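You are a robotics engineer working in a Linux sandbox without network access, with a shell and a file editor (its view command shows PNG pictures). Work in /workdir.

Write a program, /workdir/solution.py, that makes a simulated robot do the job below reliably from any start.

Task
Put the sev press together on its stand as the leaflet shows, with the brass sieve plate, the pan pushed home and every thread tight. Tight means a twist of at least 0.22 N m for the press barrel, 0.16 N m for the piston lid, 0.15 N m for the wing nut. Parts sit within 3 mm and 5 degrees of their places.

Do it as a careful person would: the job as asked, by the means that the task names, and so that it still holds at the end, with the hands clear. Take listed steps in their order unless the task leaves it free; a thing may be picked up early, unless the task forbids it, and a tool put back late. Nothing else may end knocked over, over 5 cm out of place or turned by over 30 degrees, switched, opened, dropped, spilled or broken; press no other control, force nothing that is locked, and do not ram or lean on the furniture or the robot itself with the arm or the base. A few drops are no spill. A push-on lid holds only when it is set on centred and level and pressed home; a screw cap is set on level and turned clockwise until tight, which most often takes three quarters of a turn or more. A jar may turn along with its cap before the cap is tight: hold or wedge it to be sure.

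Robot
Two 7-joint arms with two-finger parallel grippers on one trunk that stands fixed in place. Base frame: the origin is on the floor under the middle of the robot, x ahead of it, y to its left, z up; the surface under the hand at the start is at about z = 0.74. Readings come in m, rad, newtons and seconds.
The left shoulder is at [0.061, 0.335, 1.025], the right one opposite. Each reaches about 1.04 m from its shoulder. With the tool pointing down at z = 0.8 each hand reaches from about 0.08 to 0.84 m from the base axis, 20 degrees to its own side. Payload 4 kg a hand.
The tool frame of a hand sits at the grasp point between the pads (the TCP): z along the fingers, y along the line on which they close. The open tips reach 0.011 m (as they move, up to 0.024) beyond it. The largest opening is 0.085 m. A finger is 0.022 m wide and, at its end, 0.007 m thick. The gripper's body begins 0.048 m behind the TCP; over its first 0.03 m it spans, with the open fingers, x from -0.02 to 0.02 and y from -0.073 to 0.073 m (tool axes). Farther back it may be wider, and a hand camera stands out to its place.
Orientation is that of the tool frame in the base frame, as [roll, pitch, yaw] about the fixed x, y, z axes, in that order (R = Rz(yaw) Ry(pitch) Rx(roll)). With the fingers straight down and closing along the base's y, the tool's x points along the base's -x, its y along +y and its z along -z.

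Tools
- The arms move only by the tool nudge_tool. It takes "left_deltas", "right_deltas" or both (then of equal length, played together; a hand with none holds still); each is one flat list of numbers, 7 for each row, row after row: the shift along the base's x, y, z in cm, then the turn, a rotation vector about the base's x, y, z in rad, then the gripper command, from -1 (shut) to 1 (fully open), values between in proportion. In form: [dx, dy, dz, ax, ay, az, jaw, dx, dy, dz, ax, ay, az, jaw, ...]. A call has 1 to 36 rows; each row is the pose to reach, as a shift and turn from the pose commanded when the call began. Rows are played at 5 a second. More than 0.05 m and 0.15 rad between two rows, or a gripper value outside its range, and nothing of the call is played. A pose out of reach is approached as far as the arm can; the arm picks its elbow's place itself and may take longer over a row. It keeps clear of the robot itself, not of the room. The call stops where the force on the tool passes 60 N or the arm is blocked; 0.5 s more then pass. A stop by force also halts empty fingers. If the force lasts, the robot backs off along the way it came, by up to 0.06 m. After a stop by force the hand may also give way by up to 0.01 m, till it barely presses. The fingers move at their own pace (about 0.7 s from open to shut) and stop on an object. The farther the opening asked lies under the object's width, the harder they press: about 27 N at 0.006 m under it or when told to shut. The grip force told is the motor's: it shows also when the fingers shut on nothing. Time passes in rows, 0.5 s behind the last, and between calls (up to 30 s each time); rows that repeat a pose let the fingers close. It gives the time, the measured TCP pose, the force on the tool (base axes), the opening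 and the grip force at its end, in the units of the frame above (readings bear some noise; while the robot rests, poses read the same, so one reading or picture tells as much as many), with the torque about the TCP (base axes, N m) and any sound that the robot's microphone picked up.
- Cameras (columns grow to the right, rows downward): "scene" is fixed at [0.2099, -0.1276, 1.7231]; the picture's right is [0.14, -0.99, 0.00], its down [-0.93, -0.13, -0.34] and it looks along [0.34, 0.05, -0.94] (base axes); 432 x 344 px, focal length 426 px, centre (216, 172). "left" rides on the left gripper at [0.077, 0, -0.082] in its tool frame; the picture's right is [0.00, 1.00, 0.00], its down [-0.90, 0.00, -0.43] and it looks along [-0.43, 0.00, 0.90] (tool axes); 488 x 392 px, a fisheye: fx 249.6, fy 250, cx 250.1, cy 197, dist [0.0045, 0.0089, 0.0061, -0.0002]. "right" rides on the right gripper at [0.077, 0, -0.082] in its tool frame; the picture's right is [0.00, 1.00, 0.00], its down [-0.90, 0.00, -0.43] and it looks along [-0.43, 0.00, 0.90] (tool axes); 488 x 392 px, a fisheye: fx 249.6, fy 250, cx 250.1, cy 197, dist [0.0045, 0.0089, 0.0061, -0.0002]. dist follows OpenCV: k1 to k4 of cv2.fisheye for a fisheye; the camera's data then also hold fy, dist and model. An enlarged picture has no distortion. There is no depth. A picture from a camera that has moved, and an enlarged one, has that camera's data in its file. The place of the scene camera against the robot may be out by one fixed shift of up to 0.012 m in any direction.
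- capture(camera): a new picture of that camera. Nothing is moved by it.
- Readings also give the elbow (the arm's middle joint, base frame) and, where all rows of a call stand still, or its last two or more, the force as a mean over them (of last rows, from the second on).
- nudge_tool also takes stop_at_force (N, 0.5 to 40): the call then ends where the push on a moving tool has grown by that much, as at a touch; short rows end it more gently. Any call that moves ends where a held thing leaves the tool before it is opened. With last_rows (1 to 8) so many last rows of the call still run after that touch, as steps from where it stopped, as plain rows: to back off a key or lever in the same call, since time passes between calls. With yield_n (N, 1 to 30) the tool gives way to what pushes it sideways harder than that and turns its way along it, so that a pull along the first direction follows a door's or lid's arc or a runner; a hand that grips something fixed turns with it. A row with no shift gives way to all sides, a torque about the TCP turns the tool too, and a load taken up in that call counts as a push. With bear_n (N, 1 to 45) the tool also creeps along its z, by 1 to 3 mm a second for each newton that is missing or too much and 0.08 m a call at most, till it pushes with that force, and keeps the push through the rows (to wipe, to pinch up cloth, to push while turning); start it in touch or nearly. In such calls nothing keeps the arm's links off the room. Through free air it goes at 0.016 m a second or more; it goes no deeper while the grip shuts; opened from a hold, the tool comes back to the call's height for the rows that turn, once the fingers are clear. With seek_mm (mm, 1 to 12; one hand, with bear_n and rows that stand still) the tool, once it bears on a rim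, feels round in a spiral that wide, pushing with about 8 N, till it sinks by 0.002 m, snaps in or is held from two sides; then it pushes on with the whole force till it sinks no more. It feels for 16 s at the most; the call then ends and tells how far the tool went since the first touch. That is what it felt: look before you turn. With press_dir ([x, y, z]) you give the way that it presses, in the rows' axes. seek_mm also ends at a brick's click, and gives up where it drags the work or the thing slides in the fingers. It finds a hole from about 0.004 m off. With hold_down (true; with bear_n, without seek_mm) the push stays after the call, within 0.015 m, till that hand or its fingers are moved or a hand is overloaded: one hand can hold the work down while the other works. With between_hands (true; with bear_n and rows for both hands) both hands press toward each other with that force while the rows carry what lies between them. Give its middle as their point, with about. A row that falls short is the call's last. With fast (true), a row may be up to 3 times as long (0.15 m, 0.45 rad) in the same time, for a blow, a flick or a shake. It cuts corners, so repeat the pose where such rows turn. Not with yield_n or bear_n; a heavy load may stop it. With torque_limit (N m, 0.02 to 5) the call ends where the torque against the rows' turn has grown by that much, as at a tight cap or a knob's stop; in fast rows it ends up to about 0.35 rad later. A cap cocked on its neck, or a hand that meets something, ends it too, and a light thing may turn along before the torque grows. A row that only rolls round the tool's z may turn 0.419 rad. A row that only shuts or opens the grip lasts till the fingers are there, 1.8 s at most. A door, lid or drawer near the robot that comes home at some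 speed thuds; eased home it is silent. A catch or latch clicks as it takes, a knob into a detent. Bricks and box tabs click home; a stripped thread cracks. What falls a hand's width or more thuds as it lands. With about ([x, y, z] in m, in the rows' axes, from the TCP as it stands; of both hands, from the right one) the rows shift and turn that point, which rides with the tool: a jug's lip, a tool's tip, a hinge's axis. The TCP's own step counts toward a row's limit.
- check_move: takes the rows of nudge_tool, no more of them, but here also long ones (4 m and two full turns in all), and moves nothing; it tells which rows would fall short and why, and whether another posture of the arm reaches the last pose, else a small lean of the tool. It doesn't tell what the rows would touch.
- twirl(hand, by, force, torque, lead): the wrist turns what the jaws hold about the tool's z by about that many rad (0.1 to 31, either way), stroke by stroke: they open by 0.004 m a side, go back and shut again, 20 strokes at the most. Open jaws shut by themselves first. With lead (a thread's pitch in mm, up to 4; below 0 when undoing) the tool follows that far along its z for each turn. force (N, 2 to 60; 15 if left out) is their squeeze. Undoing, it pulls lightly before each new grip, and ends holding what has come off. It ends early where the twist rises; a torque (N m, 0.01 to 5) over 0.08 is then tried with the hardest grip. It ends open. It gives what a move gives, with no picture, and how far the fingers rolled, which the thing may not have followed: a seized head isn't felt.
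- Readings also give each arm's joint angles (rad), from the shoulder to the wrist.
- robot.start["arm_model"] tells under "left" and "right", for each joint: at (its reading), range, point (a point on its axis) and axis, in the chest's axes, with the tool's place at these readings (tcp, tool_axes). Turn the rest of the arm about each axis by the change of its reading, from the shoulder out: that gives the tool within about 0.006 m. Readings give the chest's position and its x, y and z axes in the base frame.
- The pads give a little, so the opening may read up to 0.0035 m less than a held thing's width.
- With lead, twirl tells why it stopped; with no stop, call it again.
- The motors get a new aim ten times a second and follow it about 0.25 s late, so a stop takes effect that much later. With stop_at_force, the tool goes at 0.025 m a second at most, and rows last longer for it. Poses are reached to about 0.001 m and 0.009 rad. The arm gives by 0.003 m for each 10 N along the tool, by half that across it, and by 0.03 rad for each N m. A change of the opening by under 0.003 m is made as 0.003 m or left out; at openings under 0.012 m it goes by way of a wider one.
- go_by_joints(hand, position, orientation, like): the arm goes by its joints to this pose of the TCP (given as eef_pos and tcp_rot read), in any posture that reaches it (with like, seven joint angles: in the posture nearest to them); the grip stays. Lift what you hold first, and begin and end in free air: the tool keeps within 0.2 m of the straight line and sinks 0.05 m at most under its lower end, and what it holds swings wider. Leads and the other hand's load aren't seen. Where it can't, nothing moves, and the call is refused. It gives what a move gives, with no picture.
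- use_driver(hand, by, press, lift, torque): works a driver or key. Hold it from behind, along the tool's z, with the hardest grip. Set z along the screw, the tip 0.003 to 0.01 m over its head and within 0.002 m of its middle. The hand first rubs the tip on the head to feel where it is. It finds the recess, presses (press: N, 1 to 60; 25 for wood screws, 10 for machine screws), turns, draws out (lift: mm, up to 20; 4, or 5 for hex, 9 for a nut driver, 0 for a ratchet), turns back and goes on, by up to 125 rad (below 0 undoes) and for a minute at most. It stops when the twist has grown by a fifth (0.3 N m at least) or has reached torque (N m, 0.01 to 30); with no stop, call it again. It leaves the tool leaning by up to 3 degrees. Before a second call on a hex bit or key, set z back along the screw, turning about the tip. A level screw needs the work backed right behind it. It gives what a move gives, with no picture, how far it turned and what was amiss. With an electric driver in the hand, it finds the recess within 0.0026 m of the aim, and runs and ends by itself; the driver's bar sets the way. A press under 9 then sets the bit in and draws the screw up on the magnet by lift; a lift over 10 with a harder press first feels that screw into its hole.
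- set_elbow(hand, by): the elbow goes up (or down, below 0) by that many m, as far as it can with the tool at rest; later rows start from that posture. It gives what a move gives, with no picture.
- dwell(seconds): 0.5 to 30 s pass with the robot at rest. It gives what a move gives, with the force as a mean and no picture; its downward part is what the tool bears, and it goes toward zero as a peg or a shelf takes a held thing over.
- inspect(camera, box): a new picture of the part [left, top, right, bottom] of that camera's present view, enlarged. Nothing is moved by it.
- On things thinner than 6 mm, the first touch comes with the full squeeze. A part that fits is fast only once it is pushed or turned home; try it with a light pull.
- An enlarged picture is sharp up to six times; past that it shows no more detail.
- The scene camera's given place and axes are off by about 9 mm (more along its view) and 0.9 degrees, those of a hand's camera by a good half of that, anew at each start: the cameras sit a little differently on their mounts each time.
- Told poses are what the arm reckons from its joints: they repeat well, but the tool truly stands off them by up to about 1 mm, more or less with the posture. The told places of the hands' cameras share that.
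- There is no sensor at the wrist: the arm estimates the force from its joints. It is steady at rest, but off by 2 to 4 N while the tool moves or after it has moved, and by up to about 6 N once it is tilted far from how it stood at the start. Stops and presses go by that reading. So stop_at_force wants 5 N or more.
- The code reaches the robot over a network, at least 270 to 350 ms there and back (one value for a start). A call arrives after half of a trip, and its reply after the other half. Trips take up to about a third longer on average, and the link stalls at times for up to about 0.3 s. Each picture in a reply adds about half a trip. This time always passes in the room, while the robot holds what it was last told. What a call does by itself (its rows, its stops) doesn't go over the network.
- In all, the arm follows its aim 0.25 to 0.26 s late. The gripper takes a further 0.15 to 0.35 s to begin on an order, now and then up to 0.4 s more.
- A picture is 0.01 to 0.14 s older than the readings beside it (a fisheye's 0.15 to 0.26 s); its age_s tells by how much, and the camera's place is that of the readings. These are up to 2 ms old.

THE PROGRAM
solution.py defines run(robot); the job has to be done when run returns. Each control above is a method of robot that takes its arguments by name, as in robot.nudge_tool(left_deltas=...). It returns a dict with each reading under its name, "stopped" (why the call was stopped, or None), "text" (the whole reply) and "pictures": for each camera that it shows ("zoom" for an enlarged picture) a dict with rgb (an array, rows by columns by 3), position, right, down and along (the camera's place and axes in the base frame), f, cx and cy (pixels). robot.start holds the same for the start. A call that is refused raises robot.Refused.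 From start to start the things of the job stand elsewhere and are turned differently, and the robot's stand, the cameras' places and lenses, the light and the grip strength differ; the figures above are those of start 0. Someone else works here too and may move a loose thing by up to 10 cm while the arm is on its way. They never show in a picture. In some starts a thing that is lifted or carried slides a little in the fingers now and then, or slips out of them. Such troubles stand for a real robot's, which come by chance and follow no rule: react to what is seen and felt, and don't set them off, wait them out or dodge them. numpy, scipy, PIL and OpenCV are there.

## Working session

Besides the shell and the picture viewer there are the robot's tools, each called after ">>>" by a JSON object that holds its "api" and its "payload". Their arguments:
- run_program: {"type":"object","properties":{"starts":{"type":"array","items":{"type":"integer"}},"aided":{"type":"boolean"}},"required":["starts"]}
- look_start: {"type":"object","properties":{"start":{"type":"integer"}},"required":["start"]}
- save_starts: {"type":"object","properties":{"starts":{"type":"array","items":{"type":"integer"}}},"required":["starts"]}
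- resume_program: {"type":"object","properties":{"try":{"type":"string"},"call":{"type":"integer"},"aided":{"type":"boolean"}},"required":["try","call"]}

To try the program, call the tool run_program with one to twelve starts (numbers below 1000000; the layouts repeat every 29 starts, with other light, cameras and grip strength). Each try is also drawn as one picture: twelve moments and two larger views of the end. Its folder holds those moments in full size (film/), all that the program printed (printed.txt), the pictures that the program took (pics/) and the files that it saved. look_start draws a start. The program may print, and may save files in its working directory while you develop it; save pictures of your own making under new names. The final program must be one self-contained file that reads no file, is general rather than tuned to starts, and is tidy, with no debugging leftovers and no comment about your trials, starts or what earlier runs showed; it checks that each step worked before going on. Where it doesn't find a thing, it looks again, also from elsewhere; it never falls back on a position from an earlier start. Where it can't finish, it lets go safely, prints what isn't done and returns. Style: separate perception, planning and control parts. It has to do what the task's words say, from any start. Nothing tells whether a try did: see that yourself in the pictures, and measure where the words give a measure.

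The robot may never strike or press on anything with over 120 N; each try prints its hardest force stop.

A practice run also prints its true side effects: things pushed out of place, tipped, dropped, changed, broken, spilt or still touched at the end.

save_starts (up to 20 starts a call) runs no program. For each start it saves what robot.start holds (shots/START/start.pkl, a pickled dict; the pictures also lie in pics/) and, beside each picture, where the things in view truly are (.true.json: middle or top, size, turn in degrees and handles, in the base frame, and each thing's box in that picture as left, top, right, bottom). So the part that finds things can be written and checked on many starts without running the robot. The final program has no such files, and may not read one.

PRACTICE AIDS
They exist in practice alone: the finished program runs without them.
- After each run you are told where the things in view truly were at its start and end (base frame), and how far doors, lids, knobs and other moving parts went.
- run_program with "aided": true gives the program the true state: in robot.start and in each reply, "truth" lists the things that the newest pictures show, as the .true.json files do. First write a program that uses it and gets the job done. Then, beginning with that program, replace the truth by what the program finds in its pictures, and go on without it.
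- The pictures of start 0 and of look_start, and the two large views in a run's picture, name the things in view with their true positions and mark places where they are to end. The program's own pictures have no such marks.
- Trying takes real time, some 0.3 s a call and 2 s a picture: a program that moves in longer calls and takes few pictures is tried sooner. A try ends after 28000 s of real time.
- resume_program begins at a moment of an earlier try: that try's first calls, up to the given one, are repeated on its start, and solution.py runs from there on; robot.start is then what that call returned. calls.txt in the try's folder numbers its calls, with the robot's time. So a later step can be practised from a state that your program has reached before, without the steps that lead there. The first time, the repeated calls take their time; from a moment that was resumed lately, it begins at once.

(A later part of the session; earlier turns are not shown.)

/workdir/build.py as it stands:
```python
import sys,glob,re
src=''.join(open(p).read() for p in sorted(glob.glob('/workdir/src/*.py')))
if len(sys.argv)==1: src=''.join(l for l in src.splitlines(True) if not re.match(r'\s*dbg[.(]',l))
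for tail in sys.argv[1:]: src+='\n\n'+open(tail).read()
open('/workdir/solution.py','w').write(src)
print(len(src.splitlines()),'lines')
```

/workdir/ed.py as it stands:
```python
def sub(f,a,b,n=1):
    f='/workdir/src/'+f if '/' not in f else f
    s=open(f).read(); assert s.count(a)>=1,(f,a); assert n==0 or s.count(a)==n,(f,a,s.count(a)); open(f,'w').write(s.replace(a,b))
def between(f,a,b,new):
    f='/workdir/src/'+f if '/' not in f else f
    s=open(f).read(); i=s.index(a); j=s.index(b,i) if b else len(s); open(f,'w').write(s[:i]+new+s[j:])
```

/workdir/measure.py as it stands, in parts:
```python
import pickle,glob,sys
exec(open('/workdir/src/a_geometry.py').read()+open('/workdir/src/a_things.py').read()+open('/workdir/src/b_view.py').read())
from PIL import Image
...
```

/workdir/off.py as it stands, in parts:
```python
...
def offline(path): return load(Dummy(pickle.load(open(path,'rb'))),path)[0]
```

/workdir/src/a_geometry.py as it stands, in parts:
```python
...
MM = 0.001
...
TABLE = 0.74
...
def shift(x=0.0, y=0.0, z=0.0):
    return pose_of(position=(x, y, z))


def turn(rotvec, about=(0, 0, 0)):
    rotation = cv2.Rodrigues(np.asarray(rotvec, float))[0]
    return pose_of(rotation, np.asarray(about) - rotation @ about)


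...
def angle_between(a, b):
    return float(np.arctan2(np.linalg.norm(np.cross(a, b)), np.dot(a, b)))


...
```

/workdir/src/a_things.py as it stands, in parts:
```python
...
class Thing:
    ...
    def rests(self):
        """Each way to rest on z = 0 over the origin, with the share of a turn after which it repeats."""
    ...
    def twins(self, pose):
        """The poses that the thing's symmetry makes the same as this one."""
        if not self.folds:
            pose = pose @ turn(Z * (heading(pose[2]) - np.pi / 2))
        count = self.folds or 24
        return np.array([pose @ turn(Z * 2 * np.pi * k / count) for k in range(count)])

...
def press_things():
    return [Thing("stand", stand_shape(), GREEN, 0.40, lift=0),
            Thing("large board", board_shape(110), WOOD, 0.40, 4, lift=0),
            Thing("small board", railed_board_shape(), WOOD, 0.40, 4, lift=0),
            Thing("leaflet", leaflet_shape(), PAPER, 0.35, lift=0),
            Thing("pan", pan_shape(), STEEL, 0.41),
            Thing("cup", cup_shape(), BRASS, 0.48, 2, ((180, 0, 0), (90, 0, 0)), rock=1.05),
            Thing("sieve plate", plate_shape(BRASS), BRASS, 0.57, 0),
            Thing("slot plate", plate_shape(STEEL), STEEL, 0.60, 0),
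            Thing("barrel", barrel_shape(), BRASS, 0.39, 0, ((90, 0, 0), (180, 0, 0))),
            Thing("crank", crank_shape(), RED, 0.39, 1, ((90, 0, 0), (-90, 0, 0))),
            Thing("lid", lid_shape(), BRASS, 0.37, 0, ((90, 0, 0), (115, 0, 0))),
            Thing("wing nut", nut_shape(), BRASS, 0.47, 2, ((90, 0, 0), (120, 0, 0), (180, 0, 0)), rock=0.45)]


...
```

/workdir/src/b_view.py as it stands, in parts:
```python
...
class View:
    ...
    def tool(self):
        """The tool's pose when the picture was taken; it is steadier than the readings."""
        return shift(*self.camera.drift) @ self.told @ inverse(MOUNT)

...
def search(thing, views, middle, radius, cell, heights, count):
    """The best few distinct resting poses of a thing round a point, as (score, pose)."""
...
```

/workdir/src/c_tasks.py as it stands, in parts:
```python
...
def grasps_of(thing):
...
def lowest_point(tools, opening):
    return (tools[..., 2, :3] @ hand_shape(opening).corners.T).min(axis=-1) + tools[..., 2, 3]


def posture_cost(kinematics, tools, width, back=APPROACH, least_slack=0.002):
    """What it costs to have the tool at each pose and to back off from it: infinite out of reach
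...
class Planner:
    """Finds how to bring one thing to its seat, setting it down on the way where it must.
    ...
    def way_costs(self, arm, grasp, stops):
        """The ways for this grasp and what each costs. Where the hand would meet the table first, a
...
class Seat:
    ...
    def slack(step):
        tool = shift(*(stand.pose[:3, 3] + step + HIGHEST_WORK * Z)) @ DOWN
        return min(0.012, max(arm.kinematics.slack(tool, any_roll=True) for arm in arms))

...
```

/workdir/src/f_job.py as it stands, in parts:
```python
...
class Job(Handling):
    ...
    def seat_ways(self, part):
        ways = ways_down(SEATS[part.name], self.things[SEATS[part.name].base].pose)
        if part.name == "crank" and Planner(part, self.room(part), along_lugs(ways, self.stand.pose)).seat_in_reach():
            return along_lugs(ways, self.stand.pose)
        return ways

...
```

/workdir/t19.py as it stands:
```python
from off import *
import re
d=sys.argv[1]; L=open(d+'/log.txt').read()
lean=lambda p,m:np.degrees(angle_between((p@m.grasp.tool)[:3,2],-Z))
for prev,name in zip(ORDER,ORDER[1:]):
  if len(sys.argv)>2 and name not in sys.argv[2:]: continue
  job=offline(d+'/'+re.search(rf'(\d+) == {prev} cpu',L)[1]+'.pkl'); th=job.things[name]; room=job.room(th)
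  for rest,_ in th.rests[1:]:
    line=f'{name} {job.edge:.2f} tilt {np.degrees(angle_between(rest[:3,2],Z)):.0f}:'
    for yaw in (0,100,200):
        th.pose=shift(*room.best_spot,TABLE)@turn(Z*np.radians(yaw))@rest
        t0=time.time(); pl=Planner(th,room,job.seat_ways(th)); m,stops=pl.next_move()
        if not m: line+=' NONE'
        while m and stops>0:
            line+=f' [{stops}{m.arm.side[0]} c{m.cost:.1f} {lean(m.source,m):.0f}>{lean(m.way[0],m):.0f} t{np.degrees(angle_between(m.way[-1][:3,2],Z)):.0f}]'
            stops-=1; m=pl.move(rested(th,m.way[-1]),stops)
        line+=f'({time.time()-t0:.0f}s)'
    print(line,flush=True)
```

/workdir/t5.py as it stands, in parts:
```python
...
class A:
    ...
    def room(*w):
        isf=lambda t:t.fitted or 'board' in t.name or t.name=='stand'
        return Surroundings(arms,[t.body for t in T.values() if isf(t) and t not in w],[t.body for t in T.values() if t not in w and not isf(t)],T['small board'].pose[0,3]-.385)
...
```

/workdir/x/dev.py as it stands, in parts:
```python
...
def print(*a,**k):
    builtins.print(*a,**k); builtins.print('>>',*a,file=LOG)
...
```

```bash
cd /workdir && cat off.py; diff <(cat bak_044/c_tasks.py 2>/dev/null || cat bak_044/src/c_tasks.py) src/c_tasks.py; nproc; cat src/c_reach.py
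```

```text
from lib import *
exec(open('/workdir/x/dev.py').read())
class Dummy:
    Refused=KeyError
    def __init__(s,st): s.start=st['start']; s.r=dict(st['arms'][0]['reply']); s.r.update({k:v for k,v in st['arms'][1]['reply'].items() if k.startswith('right')})
    def dwell(s,**k): return s.r
def offline(path): return load(Dummy(pickle.load(open(path,'rb'))),path)[0]
3,4d2
< SPOTS = list(itertools.product((0.35, 0.40, 0.45), 0.08 * np.arange(-5, 6)))
< BEST_SPOT = np.array([0.40, 0.0])
5a4
> LAYOVERS = {"cup": (180,), "barrel": (90,), "lid": (90,), "crank": (90,), "wing nut": (90, 145)}
28c27,28
<             Pinch(90, 58.1, (0, 0, 13), SLANTS, (8, 4), cost=0.3)],
---
>             Pinch(90, 58.1, (0, 0, 14), (35, 45), (8, 4), cost=0.3),
>             Pinch(90, 58.1, (0, 0, 9), (115, 125, 180), (6, 4), cost=0.3)],
127a128,131
> def lowest_point(tools, opening):
>     return (tools[..., 2, :3] @ hand_shape(opening).corners.T).min(axis=-1) + tools[..., 2, 3]
> 
> 
132d135
<     lowest = (tools[..., 2, :3] @ hand_shape(width).corners.T).min(axis=-1) + tools[..., 2, 3]
135c138
<     return np.where((slack > least_slack) & (lowest > TABLE + 0.4 * MM), cost, np.inf)
---
>     return np.where((slack > least_slack) & (lowest_point(tools, width) > TABLE + 0.4 * MM), cost, np.inf)
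146c149,150
<     """What a hand has to mind: floors, which the fingers may come very near, and other obstacles."""
---
>     """What a hand has to mind: floors, which the fingers may come very near, other obstacles and
>     the table's front edge."""
149a154,158
>     edge: float
> 
>     @property
>     def best_spot(self):
>         return np.array([max(self.edge + 0.15, 0.4), 0.0])
176c185
<         spots = [shift(*spot, TABLE) for spot in SPOTS]
---
>         spots = [shift(*(self.best_spot + (x, 0.08 * k)), TABLE) for x in (-0.05, 0, 0.05) for k in range(-5, 6)]
180c189
< def rested(shape, pose):
---
> def rested(thing, pose):
182,184c191,194
<     if pose[2, 2] > 0.5:
<         pose = turn(swing(pose[:3, 2], Z), pose[:3, 3]) @ pose
<     return shift(z=TABLE - shape.lowest(pose)) @ pose
---
>     if angle_between(pose[:3, 2], Z) < thing.rock + 0.1:
>         pose = turn(swing(pose[:3, 2], Z), apply(pose, thing.shape.centre)) @ pose
>     pose = laid_flat(thing, pose)
>     return shift(z=TABLE - thing.shape.lowest(pose)) @ pose
218,226c228,241
<         that rights itself may be let go tipped about the pinch, which runs along the bearing."""
<         tilts = sorted({0.0, self.thing.rock, -self.thing.rock}, key=abs)
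<         upright = [turn(X * tilt) @ turn(-Z * bearing) for tilt in tilts]
<         lying = [turn(X * np.pi / 2), turn(-X * np.pi / 2)]
<         as_now = [pose_of(twin[:3, :3]) for twin in self.thing.twins(self.thing.pose)[:self.thing.folds or 1]]
<         rests = {ASIDE: [pose_of(self.thing.pose[:3, :3])], 1: upright}.get(stops, upright + lying)
<         rests = [rest @ shift(*-self.thing.shape.centre) for rest in rests + as_now * (stops > 1 and self.thing.rock > 0)]
<         poses = [spot @ turn(Z * k * np.pi / 6) @ shift(z=-self.thing.shape.lowest(rest)) @ rest
<                  for rest in rests for spot in self.room.free_spots(self.thing.shape.radius + 0.03) for k in range(12)]
---
>         that rights itself may be let go tipped about the pinch, which runs along the bearing. A thing
>         that is put aside stays as it lies, unless a small turn rights it."""
>         thing = self.thing
>         rests = [turn(X * tilt) @ turn(-Z * bearing) for tilt in sorted({0.0, thing.rock, -thing.rock}, key=abs)]
>         if stops == ASIDE:
>             righting = swing(thing.pose[:3, 2], Z)
>             excess = np.linalg.norm(righting) - thing.rock
>             rests = [turn(unit(righting) * excess * (0 < excess < 0.6)) @ pose_of(thing.pose[:3, :3])]
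>         elif stops > 1:
>             rests += [turn(X * side * np.radians(tilt)) for tilt in LAYOVERS.get(thing.name, ()) for side in (1, -1)]
>         rests = [rest @ shift(*-thing.shape.centre) for rest in rests]
>         spots = self.room.free_spots(thing.shape.radius + 0.03)
>         poses = [spot @ turn(Z * k * np.pi / 6) @ shift(z=-thing.shape.lowest(rest)) @ rest
>                  for rest in rests for spot in spots for k in range(12)]
240a256,257
>         """The ways for this grasp and what each costs. Where the hand would meet the table first, a
>         thing that rocks is let go a little higher."""
242c259,266
<         ways = self.recall(self.stagings, stops, bearing) if stops else self.ways
---
>         ways = self.recall(self.stagings, stops, bearing).copy() if stops else self.ways
>         prices = 0.0
>         if stops:
>             ends = ways[:, -1]
>             drops = np.clip(TABLE + MM - lowest_point(ends @ grasp.tool, grasp.width), 0, 0.005)
>             ends[:, 2, 3] += drops * (stops > 1 and self.thing.rock > 0)
>             remote = np.linalg.norm(ends[:, :2, 3] - self.room.best_spot, axis=1)
>             prices = 0.5 * (remote + np.abs(ends[:, 2, 1] * ends[:, 2, 2])) + 50 * drops
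245,246c269
<         prices = 0.5 * np.linalg.norm(ways[:, -1, :2, 3] - BEST_SPOT, axis=1) + 0.5 * np.abs(np.prod(ways[:, -1, 2, 1:3], axis=1))
<         return ways, stroke_cost(arm.kinematics, tools, grasp.width) + prices * (stops != 0)
---
>         return ways, stroke_cost(arm.kinematics, tools, grasp.width) + prices
258c281
<                 onward = self.recall(self.move, rested(self.thing.shape, ways[k][-1]), stops - 1)
---
>                 onward = self.recall(self.move, rested(self.thing, ways[k][-1]), stops - 1)
2
# ======================================================================================
# Planning
# ======================================================================================

ROOM = (-0.75, 0.53)
FOREARM = Shape([Prism(circle(82, sides=10), (-75, 260), BLACK)], 20.0)
DETOURS = ((0, 0), (0.09, 0), (0.13, 0), (0.09, 0.05), (0.17, 0), (0.13, 0.06), (0.24, 0), (0.17, 0.1),
           (0.24, 0.05), (0.24, 0.12), (0.24, 0.2), (0.3, 0.12), (0.3, 0.25), (0.05, 0), (0.05, 0.05))


class Kinematics:
    """An arm's posture for a tool pose, with the elbow at the top of its circle."""

    def __init__(self, model, chest):
        points = np.array(model["point"])
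        self.shoulder = np.array([*points[0, :2], points[1, 2]]) + chest
        self.upper = np.linalg.norm(points[3] - points[1])
        self.fore = np.linalg.norm(points[5] - points[3])
        self.hand = np.linalg.norm(model["tcp"] - points[5])
        self.outward = np.sign(self.shoulder[1])
        self.barred = []

    def wrist(self, poses):
        return poses[..., :3, 3] - self.hand * poses[..., :3, 2]

    def posture(self, poses):
        """The elbow's place, the wrist's distance, and the forearm twist, wrist bend and roll."""
        poses = np.asarray(poses)
        tool_x, tool_z = poses[..., :3, 0], poses[..., :3, 2]
        wrist = self.wrist(poses)
        span = np.linalg.norm(wrist - self.shoulder, axis=-1, keepdims=True)
        along = (wrist - self.shoulder) / span
        hinge = unit(np.cross(Z, along))
        foot = (self.upper ** 2 - self.fore ** 2 + span ** 2) / (2 * span)
        rise = np.sqrt(np.maximum(self.upper ** 2 - foot ** 2, 0))
        elbow = self.shoulder + foot * along + rise * np.cross(along, hinge)
        forearm = unit(wrist - elbow)
        pitch_axis = unit(np.cross(forearm, tool_z))
        twist = np.arctan2(np.sum(np.cross(hinge, pitch_axis) * forearm, -1), np.sum(hinge * pitch_axis, -1))
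        bend = np.arccos(np.clip(np.sum(forearm * tool_z, -1), -1, 1))
        roll = np.arctan2(-np.sum(pitch_axis * tool_x, -1), np.sum(np.cross(tool_z, pitch_axis) * tool_x, -1))
        return elbow, span[..., 0], twist, bend, roll

    def forearm(self, pose):
        wrist = self.wrist(pose)
        return FOREARM, shift(*wrist) @ turn(swing(Z, self.posture(pose)[0] - wrist))

    def limb(self, load, pose):
        """What the tool carries and the forearm, as bodies."""
        return carried(load, pose) + [self.forearm(pose)]

    def roll(self, poses):
        return self.posture(poses)[4]

    def slack(self, poses, any_roll=False):
        """How far the poses are inside the reach: in m, with 0.1 m for each rad of joint travel. The
        wrist keeps off the trunk, and off the places where the arm has fallen short."""
        _, span, twist, bend, roll = self.posture(poses)
        wrist = self.wrist(np.asarray(poses))
        angles = [2.3 - np.abs(twist), bend - 0.4, 1.92 - bend, 2.7 - np.abs(roll) * (not any_roll)]
        return np.min([self.upper + self.fore - 0.011 - span, span - 0.3, 0.1 * np.min(angles, axis=0),
                       wrist[..., 0] - 0.26 + np.maximum(self.outward * wrist[..., 1] - 0.1, 0),
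                       *(np.linalg.norm(wrist - place, axis=-1) - 0.03 for place in self.barred)], axis=0)

    def joints(self, pose):
        elbow, span, twist, bend, roll = self.posture(pose)
        upper = elbow - self.shoulder
        ahead = unit((self.wrist(pose) - self.shoulder) * [1, 1, 0])
        crook = np.arccos((span ** 2 - self.upper ** 2 - self.fore ** 2) / (2 * self.upper * self.fore))
        angles = [-self.outward * heading(ahead), np.arctan2(upper @ ahead, upper[2]), 0.0, crook,
                  self.outward * twist, bend, self.outward * roll]
        return [float(angle) for angle in angles]

    def blend(self, start, end):
        """Poses from start to end, rolling the way round that keeps the last joint off its stop."""
        tilt = swing(start[:3, 2], end[:3, 2])
        rest = inverse(turn(tilt) @ start) @ end
        spin = heading(rest[:3, 0])
        for _ in range(2):
            travel = np.linalg.norm(end[:3, 3] - start[:3, 3])
            count = int(max(travel / 0.03, np.hypot(spin, np.linalg.norm(tilt)) / 0.11)) + 1
            path = np.array([turn(tilt * t) @ start @ turn(Z * spin * t) for t in np.linspace(0, 1, count + 1)])
            path[:, :3, 3] = np.linspace(start[:3, 3], end[:3, 3], count + 1)
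            rolls = self.roll(path)
            wraps = np.round((np.unwrap(rolls)[-1] - rolls[-1]) / (2 * np.pi))
            if not wraps:
                break
            spin -= 2 * np.pi * wraps
        return path[1:]


def straight(start, end, step=0.03):
    """Poses along the short way from start to end."""
    rotvec = rotvec_between(start, end)
    travel = end[:3, 3] - start[:3, 3]
    count = int(max(np.linalg.norm(travel) / step, np.linalg.norm(rotvec) / 0.11)) + 1
    return np.array([shift(*(travel * t)) @ turn(rotvec * t, start[:3, 3]) @ start
                     for t in np.linspace(0, 1, count + 1)[1:]])


def clearance(moving, obstacles, limit=0.03, floor=TABLE):
    """The least distance of the moving bodies from the obstacles, the table and the room."""
    for shape, pose in moving:
        corners = apply(pose, shape.corners)
        limit = min(limit, corners[:, 2].min() - floor, ROOM[1] - corners[:, 1].max(),
                    corners[:, 1].min() - ROOM[0])
        for obstacle in obstacles:
            if limit > 0:
                limit = gap_between((shape, pose), obstacle, limit)
    return limit


def carried(load, pose):
    return [(shape, pose @ offset) for shape, offset in load]


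def route(kinematics, start, goal, load, obstacles, margin):
    """A path for the tool and its load that is lifted and drawn in as far as needed to keep a margin
    from the obstacles, or None. Near its ends it may be as close to them as the ends are."""
    gaps = np.array([clearance(kinematics.limb(load, pose), obstacles) for pose in (start, goal)])
    if gaps[1] < 0:
        return None
    slack = min(0.0, *kinematics.slack([start, goal])) - 0.004
    far = np.linalg.norm(goal[:2, 3] - start[:2, 3]) > 0.1 or np.linalg.norm(rotvec_between(start, goal)) > 0.6

    def via(pose, height, pull):
        rise = TABLE + height - min(shape.lowest(place) for shape, place in carried(load, pose))
        inward = unit((kinematics.shoulder - pose[:3, 3]) * [1, 1, 0])
        return shift(*(pull * inward + max(rise, 0) * Z)) @ pose

    detours = [(height, pull, pull) for height, pull in DETOURS if height or not far]
    detours += [(height, *pulls) for height, pull in DETOURS if pull for pulls in ((pull, 0), (0, pull))]
    for height, *pulls in detours:
        stops = [via(end, height, pull) for end, pull in zip((start, goal), pulls)]
        stops = [start] + [stop for stop, end in zip(stops, (start, goal)) if not np.allclose(stop, end)] + [goal]
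        path = np.concatenate([kinematics.blend(a, b) for a, b in itertools.pairwise(stops)])
        if kinematics.slack(path).min() < slack:
            continue
        away = np.linalg.norm(path[:, None, :3, 3] - [start[:3, 3], goal[:3, 3]], axis=-1)
        needed = np.minimum(margin, (gaps - 0.3 * np.abs(gaps) - 0.001 + 6 * margin * away).min(axis=1))
        if all(clearance(kinematics.limb(load, pose), obstacles, margin + MM) >= least
               for pose, least in zip(path, needed)):
            return path
    return None


@functools.lru_cache(maxsize=None)
def sight_lines():
    """Tool axes, and rays of the hand's camera that pass clear of the fingers, for viewing."""
    axes, rays, costs = [], [], []
    for azimuth, lean, bearing, aside in itertools.product(
            np.arange(24) * np.pi / 12, (0, 0.2, 0.4, -0.2), (0.05, 0.25, 0.42), (0, 0.35, -0.35)):
        axes.append(turn(Z * azimuth) @ DOWN @ turn(-Y * lean))
        rays.append(unit([-np.sin(bearing), np.sin(aside), np.cos(bearing)]))
        costs.append(0.5 * abs(lean) + 0.4 * abs(aside) + 0.3 * abs(bearing - 0.3))
    return np.array(axes), np.array(rays), np.array(costs)


def viewpoints(kinematics, start, point, distance, slant, eyes=()):
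    """Reachable tool poses that view the point at about this slant and from a new side, best first."""
    poses, rays, costs = (values.copy() for values in sight_lines())
    sight = np.einsum("nij,nj->ni", poses[:, :3, :3], rays)
    poses[:, :3, 3] = point - distance * sight - poses[:, :3, :3] @ MOUNT[:3, 3]
    costs += 3 * np.abs(np.arccos(-sight[:, 2]) - slant)
    costs += np.linalg.norm(poses[:, :3, 3] - start[:3, 3], axis=1)
    costs += 0.15 * np.abs(kinematics.roll(poses) - kinematics.roll(start))
    for eye in eyes:
        costs += 4 * np.maximum(0.85 - np.arccos(np.clip(sight @ unit(point - eye), -1, 1)), 0)
    order = [k for k in np.argsort(costs)]
    reachable = kinematics.slack(poses) > 0.005
    return [(costs[k], poses[k]) for k in order if reachable[k]]
```

```bash
cd /workdir && cat st2.py; python st2.py 2>&1 | tail -50; cat lg.py; cat x/dev.py
```

```text
import re,glob
for f in sorted(glob.glob('runs/04[2-9]_*/log.txt')+glob.glob('runs/05*/log.txt')):
    L=open(f).read().splitlines(); out=[]
    for i,l in enumerate(L):
        if 'held thing left' in l and l.startswith('>>') or 'slipped out' in l:
            h=[x for x in L[:i] if ' hover ' in x][-1]; name=re.search(r'hover (.*?) [\d.]+',h)[1]; p=[x for x in L[:i] if ' plan ' in x][-1]
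            stops=re.search(name+r' ?(\d?)',p)[1]
            a=re.search(r'at\[(.*?)\]',h)[1].split()
            n=next((x for x in L[i:] if f'examine {name}' in x and 'err' in x),None)
            if n:
                at=[int(v) for v in re.search(r'at\[(.*?)\]',n)[1].split()]; e=[int(v) for v in re.search(r'err\[(.*?)\]',n)[1].split()]
                t=[x-y for x,y in zip(at,e)]; out.append(f"{name}/{stops} {a[0]},{a[1]}>est {at[0]},{at[1]} true {t[0]},{t[1]},{t[2]}")
    print(f.split('/')[1],sum(' grip ' in x for x in L),'grips;',' | '.join(out))
042_start10 6 grips; pan/0 404,-2>est 677,-116 true 412,-3,761
042_start11 13 grips; 
042_start12 11 grips; 
042_start2 21 grips; pan/0 786,332>est 782,338 true 782,338,771 | lid/1 449,0>est 461,-8 true 461,-8,759 | lid/0 450,79>est 454,66 true 406,-19,759
042_start4 12 grips; 
042_start6 13 grips; wing nut/1 352,-80>est 379,-394 true 379,-394,747
042_start7 16 grips; crank/0 401,0>est 555,-30 true 554,-31,750
042_start9 11 grips; 
043_start10 13 grips; lid/1 716,-426>est 720,-429 true 720,-429,769 | wing nut/1 449,2>est 395,-39 true 395,-38,747
043_start11 13 grips; 
043_start13 13 grips; barrel/0 651,-130>est 648,-130 true 649,-130,787 | crank/1 571,-298>est 493,-275 true 448,-312,759 | wing nut/ 473,-139>est 458,-46 true 465,-167,747 | wing nut/1 464,-167>est 421,19 true 341,151,747
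043_start14 11 grips; 
043_start15 12 grips; wing nut/1 507,-264>est 493,-242 true 485,-241,747
043_start16 12 grips; 
043_start17 0 grips; 
043_start18 11 grips; 
044_start17 16 grips; 
044_start19 12 grips; 
044_start20 17 grips; sieve plate/0 702,262>est 701,262 true 701,261,759 | crank/1 400,-80>est 397,-54 true 369,-37,750
044_start21 12 grips; 
044_start22 21 grips; barrel/0 399,0>est 396,0 true 397,0,777 | lid/0 400,-160>est 613,5 true 540,-45,781 | lid/0 539,-45>est 539,-47 true 539,-47,780 | crank/0 451,1>est 476,67 true 298,21,750 | crank/0 400,-401>est 442,-249 true 435,-318,750 | crank/1 399,1>est 406,-229 true 407,-228,750 | crank/1 399,0>est 426,-365 true 427,-358,750
044_start23 9 grips; 
044_start24 13 grips; pan/0 709,376>est 696,316 true 706,375,771 | cup/0 570,236>est 572,237 true 572,236,762 | cup/0 572,237>est 667,80 true 518,252,752 | wing nut/1 575,-159>est 541,-95 true 521,-38,750
044_start25 10 grips; 
045_start23 4 grips; 
046_start23 3 grips; 
import sys,re,glob
run=sys.argv[1]; ctx=int(sys.argv[2]) if len(sys.argv)>2 else 2
for f in sorted(glob.glob(f'runs/{run}*/log.txt'),key=lambda f:int(f.split('start')[1].split('/')[0])):
    L=open(f).read().splitlines(); keep=set()
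    for i,l in enumerate(L):
        if l.startswith('>>') and 'assembled' not in l: keep|=set(range(max(0,i-ctx),i+1))
        if re.match(r'\d+ (MOVED|short|seek|drag) ',l) and not ('wing nut' in l and re.search(r'tilt 2\d 0',l)): keep.add(i)
    print('#####',f.split('/')[1],L[-1][:80])
    last=-1
    for i in sorted(keep):
        if '== ' in L[i] and 'trouble' not in L[i]: continue
        print(('' if i==last+1 else '- ')+L[i][:150]); last=i
import pickle,sys,time,os,traceback,builtins
np.set_printoptions(suppress=True,precision=4,linewidth=200)
LOG=open('log.txt','a',buffering=1)
def print(*a,**k):
    builtins.print(*a,**k); builtins.print('>>',*a,file=LOG)
NAMES={'stand':'press stand','large board':'cup and plate board','small board':'barrel board','leaflet':'press leaflet','pan':'catch pan','cup':'lugged cup','sieve plate':'brass sieve plate','slot plate':'steel slot plate','barrel':'press barrel','lid':'piston lid','crank':'crank','wing nut':'wing nut'}
class Spy:
    job=None
    def __init__(s,robot): s.robot=robot; s.start=robot.start; s.n=0; s.Refused=robot.Refused; s.truth={t['name']:t for t in robot.start.get('truth') or []}; dbg.spy=s; s.busy=set()
    def __getattr__(s,n):
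        f=getattr(s.robot,n)
        if not callable(f): return f
        def g(**k):
            try: r=f(**k)
            finally: s.n+=1
            s.last=r
            if s.job:
                for a in s.job.arms:
                    if a.held: s.busy.add(NAMES[a.held.name])
            for t in r.get('truth') or []:
                o=s.truth.get(t['name']); s.truth[t['name']]=t
                if o and t['name'] not in s.busy and np.linalg.norm(np.subtract(o['centre'],t['centre']))>.006: dbg('MOVED',t['name'],np.subtract(t['centre'],o['centre']),'yaw',o['yaw'],t['yaw'],'tilt',o['tilt'],t['tilt'])
                s.busy.discard(t['name'])
            return r
        return g
def save(job,name,**extra):
    spy=job.arms[0].robot
    st=dict(n=spy.n,edge=job.edge,active=job.arms.index(job.active),things={k:(t.pose,t.fitted) for k,t in job.things.items()},extra=extra,
        arms=[dict(cam=vars(a.camera),jaw=a.jaw,held=a.held and a.held.name,in_hand=a.in_hand,grasp=a.grasp and vars(a.grasp),reply={k:v for k,v in a.reply.items() if k not in('pictures','truth')}) for a in job.arms],
        start={k:v for k,v in spy.first.items() if k!='truth'})
    pickle.dump(st,open(f'{spy.n}.pkl','wb')); dbg('==',name,f'cpu {time.process_time():.0f} rss {__import__("resource").getrusage(0).ru_maxrss//1000}',f"clock {job.active.reply.get('clock')}")
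def load(robot,path):
    st=pickle.load(open(path,'rb')); spy=Spy(robot); spy.start=spy.first=st['start']; spy.n=st['n']; job=spy.job=Job(spy)
    for k,(p,f) in st['things'].items(): job.things[k].pose,job.things[k].fitted=p,f
    for a,d in zip(job.arms,st['arms']):
        vars(a.camera).update(d['cam']); a.jaw=d['jaw']; a.held=d['held'] and job.things[d['held']]; a.in_hand=d['in_hand']; a.reply=d['reply']; a.grasp=d.get('grasp') and Grasp(**d['grasp'])
    job.active=job.arms[st['active']]; job.edge=st.get('edge') or job.things['small board'].pose[0,3]-.385
    r=spy.dwell(seconds=.5)
    for a in job.arms: a.reply=r
    return job,st['extra']
def fresh(robot):
    spy=Spy(robot); spy.first=robot.start; spy.job=Job(spy); return spy.job
def draw(view,items,name,sc=1.5):
    im=cv2.resize(view.raw,None,fx=sc,fy=sc,interpolation=cv2.INTER_CUBIC)
    for k,(shape,pose) in enumerate(items[:1]):
        e=shape.seen_from(apply(inverse(pose),view.eye))
        e=e.take(view.sees(apply(pose,e.points),items[:k]+items[k+1:]))
        for u,o,c in zip((view.project(apply(pose,e.points))+0.5)*sc-0.5,e.outline,e.contour):
            cv2.circle(im,(int(u[0]*16),int(u[1]*16)),12,(255,0,255) if o else (0,200,255) if c else (255,60,0),-1,cv2.LINE_AA,4)
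    cv2.imwrite(name+'.jpg',im[...,::-1])
def dbg(*a,views=(),items=()):
    out=[]; first=None; spy=dbg.spy; th=spy.job and next((spy.job.things[x] for x in a if isinstance(x,str) and x in spy.job.things),None)
    c=th.shape.centre if th else np.zeros(3)
    for x in a:
        if isinstance(x,np.ndarray) and x.shape==(4,4):
            if first is None:
                first=x; out.append(f'at{(apply(x,c)*1e3).round().astype(int)} tilt{np.degrees(angle_between(x[:3,2],Z)):.0f} yaw{np.degrees(heading(x[:,0])):.0f}')
                t=th and spy.truth.get(NAMES[th.name])
                if t: out.append(f"err{((apply(x,c)-t['centre'])*1e3).round().astype(int)} T{t['tilt']},{t['yaw']:.0f}")
            else: out.append(f'd{((apply(first,c)-apply(x,c))*1e3).round(1)} {np.degrees(th.turn_between(first,x) if th else 0):.1f}deg')
        elif isinstance(x,np.ndarray): out.append(str((x*1e3).round(1) if np.abs(x).max()<.15 else x.round(2)))
        elif isinstance(x,Move):
            lean=lambda p:np.degrees(angle_between((p@x.grasp.tool)[:3,2],-Z)); out.append(f'{x.arm.side} c{x.cost:.1f} lean {lean(x.source):.0f}>{lean(x.way[0]):.0f} w{x.grasp.width*1e3:.0f} o{x.opening*1e3:.0f}')
        elif isinstance(x,(float,np.floating)): out.append(f'{x*1e3:.1f}mm' if abs(x)<.09 else f'{x:.2f}')
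        elif x is not None: out.append(str(x)[:300 if a[0]=='seek' else 90])
    builtins.print(spy.n,*out,file=LOG)
    for k,v in enumerate(views): draw(v,list(items),f'v{spy.n}_{a[0].replace(" ","")}{k}')
dbg.save=save
dbg.fault=lambda t: isinstance(t,Trouble) or print('FAULT',traceback.format_exc())
def say(arm,tag=''):
    print(tag,'pos',(arm.pose[:3,3]*1e3).round(1),'F',arm.reading('contact_force'),'T',arm.reading('ft_torque'),'open',arm.opening,'|',arm.reply['stopped'])
def run(robot):
    job=fresh(robot); job.work(); save(job,'end')
```

```bash
cd /workdir && python - <<'E'
from ed import *
sub('c_tasks.py','''            drops = np.clip(TABLE + MM - lowest_point(ends @ grasp.tool, grasp.width), 0, 0.005)
            ends[:, 2, 3] += drops * (stops > 1 and self.thing.rock > 0)
''','''            most = 0.005 * (stops > 1 and self.thing.rock > 0)
            drops = np.clip(TABLE + MM - lowest_point(ends @ grasp.tool, grasp.width), 0, most)
            ends[:, 2, 3] += drops
''')
E
cat > t20.py <<'E'
from off import *
import re
d='runs/044_start20'; L=open(d+'/log.txt').read()
job=offline(d+'/'+re.search(rf'(\d+) == pan cpu',L)[1]+'.pkl'); th=job.things['cup']; room=job.room(th)
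G=grasps_of(th)
for g in G[::2]: print(round(np.degrees(angle_between(g.tool[:3,2],-Z))),np.round(g.tool[:3,3]*1e3),round(g.cost,2),g.fits)
th.pose=shift(*room.best_spot,TABLE)@th.rests[1][0]
pl=Planner(th,room,job.seat_ways(th))
for g in G:
    for arm in room.arms:
        c=posture_cost(arm.kinematics,th.twins(th.pose)@g.tool,g.width)
        if np.isfinite(c).any():
            w,k=pl.way_costs(arm,g,1)
            print(arm.side,round(np.degrees(angle_between(g.tool[:3,2],-Z))),c.round(2),k.min().round(2),np.isfinite(k).sum())
E
python t20.py
```

```text
0 [ 0.  0. 32.] 0.15 True
0 [ 0.  0. 34.] 0.22 True
0 [ 0.  0. 36.] 0.28 True
30 [-7.  0. 30.] 0.41 True
30 [-8.  0. 32.] 0.47 True
30 [-9.  0. 34.] 0.55 True
15 [ 3. -0. 32.] 0.28 True
15 [ 4. -0. 34.] 0.34 True
15 [ 4. -0. 36.] 0.4 True
15 [-3.  0. 32.] 0.28 True
15 [-4.  0. 34.] 0.34 True
15 [-4.  0. 36.] 0.4 True
30 [ 7. -0. 30.] 0.41 True
30 [ 8. -0. 32.] 0.47 True
30 [ 9. -0. 34.] 0.55 True
0 [ 0.  0. 32.] 0.44 True
0 [ 0.  0. 34.] 0.5 True
15 [-3.  1. 32.] 0.58 True
15 [-4.  2. 34.] 0.64 True
15 [ 3. -1. 32.] 0.58 True
15 [ 4. -2. 34.] 0.64 True
0 [ 0.  0. 32.] 0.44 True
0 [ 0.  0. 34.] 0.5 True
15 [-3. -1. 32.] 0.58 True
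15 [-4. -2. 34.] 0.64 True
15 [ 3.  1. 32.] 0.58 True
15 [ 4.  2. 34.] 0.64 True
45 [ 8. -0. 22.] 0.38 False
45 [11. -0. 25.] 0.49 False
35 [ 6. -0. 23.] 0.38 False
35 [ 9. -0. 26.] 0.49 False
35 [-6.  0. 23.] 0.38 False
35 [-9.  0. 26.] 0.49 False
45 [-8.  0. 22.] 0.38 False
45 [-11.   0.  25.] 0.49 False
125 [-11.   0.   1.] 0.39 False
125 [-12.   0.   0.] 0.44 False
180 [-0.  0. -4.] 0.43 False
180 [-0.  0. -6.] 0.49 False
115 [-12.   0.   3.] 0.39 False
115 [-14.   0.   3.] 0.44 False
115 [12. -0.  3.] 0.39 False
115 [14. -0.  3.] 0.44 False
180 [ 0. -0. -4.] 0.43 False
180 [ 0. -0. -6.] 0.49 False
125 [11. -0.  1.] 0.39 False
125 [12. -0.  0.] 0.44 False
left 180 [0.18 0.03] inf 0
right 180 [0.18 0.03] inf 0
left 180 [0.03 0.18] inf 0
right 180 [0.03 0.18] inf 0
left 180 [0.18 0.03] inf 0
right 180 [0.18 0.03] inf 0
left 180 [0.03 0.18] inf 0
right 180 [0.03 0.18] inf 0
left 180 [0.18 0.03] inf 0
right 180 [0.18 0.03] inf 0
left 180 [0.03 0.18] inf 0
right 180 [0.03 0.18] inf 0
left 180 [0.18 0.03] inf 0
right 180 [0.18 0.03] inf 0
left 180 [0.03 0.18] inf 0
right 180 [0.03 0.18] inf 0
```

```bash
cd /workdir && cat > t20.py <<'E'
from off import *
import re
d='runs/044_start20'; L=open(d+'/log.txt').read()
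job=offline(d+'/'+re.search(rf'(\d+) == pan cpu',L)[1]+'.pkl'); th=job.things['cup']; room=job.room(th)
G=[g for g in grasps_of(th) if 100<np.degrees(angle_between(g.tool[:3,2],-Z))<170]
pl=Planner(th,room,job.seat_ways(th))
for g in G:
    for arm in room.arms:
        P=np.array([shift(*(room.best_spot+(0,y)),TABLE)@turn(Z*k*np.pi/6)@th.rests[1][0] for k in range(12) for y in (-.3,-.15,0,.15,.3)])
        c=posture_cost(arm.kinematics,P@g.tool,g.width)
        w,k=pl.way_costs(arm,g,1)
        T=w[:,-1]@g.tool
        print(arm.side,round(np.degrees(angle_between(g.tool[:3,2],-Z))),c.min().round(2),np.isfinite(c).sum(),k.min().round(2),np.isfinite(k).sum(), (lowest_point(T,g.width).max()-TABLE).round(4), arm.kinematics.slack(T)[T[:,2,2]<0].max().round(3))
E
python t20.py
```

```text
left 125 inf 0 0.34 23 0.0183 0.048
right 125 inf 0 0.38 25 0.0183 0.048
left 125 0.19 8 inf 0 -0.0141 0.076
right 125 0.19 8 inf 0 -0.0141 0.076
left 125 inf 0 0.34 23 0.0192 0.048
right 125 inf 0 0.38 25 0.0192 0.048
left 125 0.19 8 inf 0 -0.0132 0.076
right 125 0.19 8 inf 0 -0.0132 0.076
left 115 inf 0 0.25 36 0.0254 0.064
right 115 inf 0 0.28 39 0.0254 0.063
left 115 inf 0 0.14 99 0.0065 0.075
right 115 inf 0 0.14 100 0.0065 0.075
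left 115 inf 0 0.25 37 0.0265 0.063
right 115 inf 0 0.28 39 0.0265 0.063
left 115 inf 0 0.14 99 0.0077 0.076
right 115 inf 0 0.14 100 0.0077 0.076
left 115 inf 0 0.14 99 0.0065 0.075
right 115 inf 0 0.14 100 0.0065 0.075
left 115 inf 0 0.25 36 0.0254 0.064
right 115 inf 0 0.28 39 0.0254 0.063
left 115 inf 0 0.14 99 0.0077 0.076
right 115 inf 0 0.14 100 0.0077 0.076
left 115 inf 0 0.25 37 0.0265 0.063
right 115 inf 0 0.28 39 0.0265 0.063
left 125 0.19 8 inf 0 -0.0141 0.076
right 125 0.19 8 inf 0 -0.0141 0.076
left 125 inf 0 0.34 23 0.0183 0.048
right 125 inf 0 0.38 25 0.0183 0.048
left 125 0.19 8 inf 0 -0.0132 0.076
right 125 0.19 8 inf 0 -0.0132 0.076
left 125 inf 0 0.34 23 0.0192 0.048
right 125 inf 0 0.38 25 0.0192 0.048
```

```bash
cd /workdir && python - <<'E'
from ed import *
sub('c_tasks.py','(115, 125, 180), (6, 4)','(135, 142, 180), (6, 4)')
E
python build.py x/dev.py >/dev/null; python t20.py | sort | uniq | head -20; time python t19.py runs/044_start20 cup "wing nut"
```

```text
left 135 0.06 23 inf 0 -0.0004 0.039
left 135 0.06 23 inf 0 0.0002 0.039
left 135 0.13 10 inf 0 -0.0389 0.068
left 135 0.13 10 inf 0 -0.0394 0.068
left 142 0.04 31 inf 0 -0.0125 0.035
left 142 0.04 31 inf 0 -0.0128 0.035
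left 142 0.1 18 inf 0 -0.0557 0.058
left 142 0.1 19 inf 0 -0.0555 0.058
right 135 0.06 23 inf 0 -0.0004 0.038
right 135 0.06 23 inf 0 0.0002 0.038
right 135 0.13 10 inf 0 -0.0389 0.068
right 135 0.13 10 inf 0 -0.0394 0.068
right 142 0.04 31 inf 0 -0.0125 0.034
right 142 0.04 31 inf 0 -0.0128 0.034
right 142 0.1 18 inf 0 -0.0557 0.058
right 142 0.1 19 inf 0 -0.0555 0.058
cup 0.32 tilt 180: NONE(64s) NONE(86s) NONE(75s)
cup 0.32 tilt 90: NONE(0s) NONE(0s) NONE(0s)
wing nut 0.32 tilt 90: [1l c1.8 0>64 t26](1s) [1l c1.8 0>64 t26](1s) [1r c1.9 0>64 t26](1s)
wing nut 0.32 tilt 120: [2r c1.8 0>30 t90] [1l c1.8 0>64 t26](15s) [2r c1.8 0>30 t90] [1l c1.8 0>64 t26](16s) [2l c1.8 0>30 t90] [1l c1.9 0>64 t26](16s)
wing nut 0.32 tilt 180: [3l c2.3 0>35 t145] [2l c1.8 0>30 t90] [1l c1.9 0>64 t26](36s) [3r c2.3 0>35 t145] [2r c1.8 0>30 t90] [1l c1.8 0>64 t26](34s) [3l c2.3 0>35 t145] [2l c1.8 0>30 t90] [1l c1.9 0>64 t26](36s)
real	6m22.347s
user	6m31.275s
sys	0m0.120s
```

```bash
cd /workdir && python - <<'E'
from ed import *
sub('c_tasks.py','(135, 142, 180), (6, 4)','(130, 135, 180), (6, 4)')
sub('a_things.py','rock=1.05','rock=1.15')
E
python build.py x/dev.py >/dev/null; python t20.py | sort | uniq | head -20; time python t19.py runs/044_start20 cup
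```

```text
left 130 0.15 9 inf 0 -0.0095 0.076
left 130 0.15 9 inf 0 -0.0104 0.075
left 130 inf 0 0.33 23 0.0218 0.05
left 130 inf 0 0.33 23 0.0226 0.049
left 135 0.06 23 0.39 15 0.0123 0.044
left 135 0.06 23 0.39 15 0.013 0.044
left 135 0.13 10 inf 0 -0.0224 0.073
left 135 0.13 10 inf 0 -0.0231 0.073
right 130 0.15 9 inf 0 -0.0095 0.075
right 130 0.15 9 inf 0 -0.0104 0.075
right 130 inf 0 0.36 25 0.0226 0.049
right 130 inf 0 0.37 25 0.0218 0.049
right 135 0.06 23 0.46 16 0.0123 0.043
right 135 0.06 23 0.46 17 0.013 0.043
right 135 0.13 10 inf 0 -0.0224 0.073
right 135 0.13 10 inf 0 -0.0231 0.073
cup 0.32 tilt 180: [2r c0.6 0>0 t180] [1l c1.0 45>69 t66](1s) [1l c1.0 45>69 t66](1s) [2r c0.6 0>0 t180] [1l c1.0 45>69 t66](1s)
cup 0.32 tilt 90: NONE(0s) NONE(0s) NONE(0s)
real	0m4.233s
user	0m5.918s
sys	0m0.056s
```

```bash
cd /workdir && python - <<'E'
from ed import *
sub('c_tasks.py','(130, 135, 180), (6, 4)','(135, 180), (6, 4)')
E
python build.py x/dev.py; time python t5.py 0 2 4 6 8 13 17 19 23
```

```text
2562 lines
0 shift [0. 0. 0.] slack 39 push True | pan: [0l c0.5 1>0 w3] | cup: [0r c0.2 0>0 w58] | plate: [0l c0.2 0>0 w49] | barrel: [1r c0.4 45>45 w50] [0r c0.1 0>0 w50] | lid: [1r c0.5 45>45 w59] [0r c0.2 0>0 w59] | crank: [0r c1.0 0>0 w20] | nut: [2r c1.3 0>0 w35 7s] [1l c2.0 0>64 w35] [0r c0.2 0>0 w36]
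2 shift [-18.   0.   0.] drag True slack 14 push True | pan: [0l c0.7 0>0 w3] | cup: [0l c0.2 0>0 w58] | plate: [0l c0.2 0>0 w49] | barrel: [1r c0.5 35>55 w50] [0l c0.1 0>0 w50] | lid: [2r c0.5 29>25 w59] [1r c0.7 47>45 w59] [0l c0.3 0>0 w59] | crank: NONE seat1 [-1r c1.1 17>17 w12 4s] [1l c1.2 25>65 w17] [0r c1.2 15>15 w20] | nut: [1r c1.9 0>64 w35] [0r c0.5 15>15 w36]
4 shift [0. 0. 0.] slack 15 push True | pan: [0l c1.1 15>23 w3] | cup: [0l c0.3 0>0 w58] | plate: [0l c0.2 0>0 w49] | barrel: [1r c0.3 45>45 w50] [0l c0.1 0>0 w50] | lid: [2r c0.4 29>0 w59] [1l c1.0 38>55 w59] [0l c0.2 0>0 w59] | crank: [0r c0.6 15>15 w20] | nut: NONE seat1 [-1r c1.3 17>17 w12] [1l c2.0 0>64 w35] [0l c0.5 15>15 w36]
6 shift [0. 0. 0.] slack 60 push True | pan: [0l c0.6 0>0 w3] | cup: [0l c0.3 0>0 w58] | plate: [0l c0.2 0>0 w49] | barrel: [1l c0.5 47>45 w50] [0r c0.1 0>0 w50] | lid: [0r c0.2 0>0 w59] | crank: [0l c0.3 11>0 w20] | nut: NONE seat1 [-1r c1.4 17>17 w15] [1l c2.0 0>64 w35] [0r c0.6 15>15 w36]
8 shift [0. 0. 0.] slack 33 push True | pan: [0l c0.5 0>0 w3] | cup: [0r c0.4 1>15 w58] | plate: [0r c0.3 12>12 w49] | barrel: [1r c2.8 38>65 w50] [0r c0.1 0>0 w50] | lid: [1r c0.5 45>45 w59] [0r c0.2 0>0 w59] | crank: [0r c0.3 0>0 w20] | nut: [1r c1.9 0>64 w35] [0r c0.2 0>0 w36]
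13 shift [-18.   0.   0.] drag True slack 24 push True | pan: [0l c0.5 0>0 w3] | cup: [0l c0.2 0>0 w58] | plate: [0l c0.2 0>0 w49] | barrel: [0r c0.2 0>0 w50] | lid: [1l c0.4 55>35 w59] [0l c0.2 0>0 w59] | crank: [1r c0.5 35>35 w17] [0l c0.4 0>0 w20] | nut: NONE seat1 [-1l c1.3 nan>nan w37 5s] [1l c1.9 0>64 w35] [0l c0.3 0>0 w36]
17 shift [-26.   0.   0.] drag True slack 14 push True | pan: [0l c1.2 15>23 w3] | cup: [0l c0.2 0>0 w58] | plate: [0l c0.3 12>12 w49] | barrel: [2r c0.3 25>25 w50] [1r c0.5 35>55 w50] [0l c0.1 0>0 w50] | lid: [1r c0.7 38>55 w59] [0l c0.2 0>0 w59] | crank: [0r c1.6 15>15 w20] | nut: [1r c1.9 8>54 w35] [0r c0.5 15>15 w36]
19 shift [-18.   0.   0.] drag True slack 14 push True | pan: [1l c0.2 0>0 w3] [0r c0.5 0>0 w3] | cup: [0r c0.2 0>0 w58] | plate: [0r c0.3 12>12 w49] | barrel: [1r c0.3 23>55 w50] [0r c0.1 0>0 w50] | lid: [1r c0.9 52>45 w59] [0r c0.2 0>0 w59] | crank: [0r c0.9 0>0 w20] | nut: NONE seat1 [-1r c1.8 17>17 w15] [1l c1.9 0>64 w35] [0r c0.5 15>15 w36]
23 shift [0. 0. 0.] slack 45 push True | pan: [0l c0.5 0>0 w3] | cup: [0l c0.3 0>0 w58] | plate: [0l c0.2 0>0 w49] | barrel: [1r c0.9 45>45 w50] [0l c0.1 0>0 w50] | lid: NONE seat1 [-1r c2.2 17>17 w20 4s] [2r c0.3 10>35 w59] [1l c1.0 35>55 w59] [0l c0.2 0>0 w59] | crank: [0r c0.3 12>0 w20] | nut: [0l c0.5 17>0 w36]/workdir/t5.py:35: RuntimeWarning: invalid value encountered in arccos
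  lean=lambda p:np.degrees(np.arccos(-(p@m.grasp.tool)[2,2]))

real	0m51.808s
user	0m57.677s
sys	0m0.217s
```

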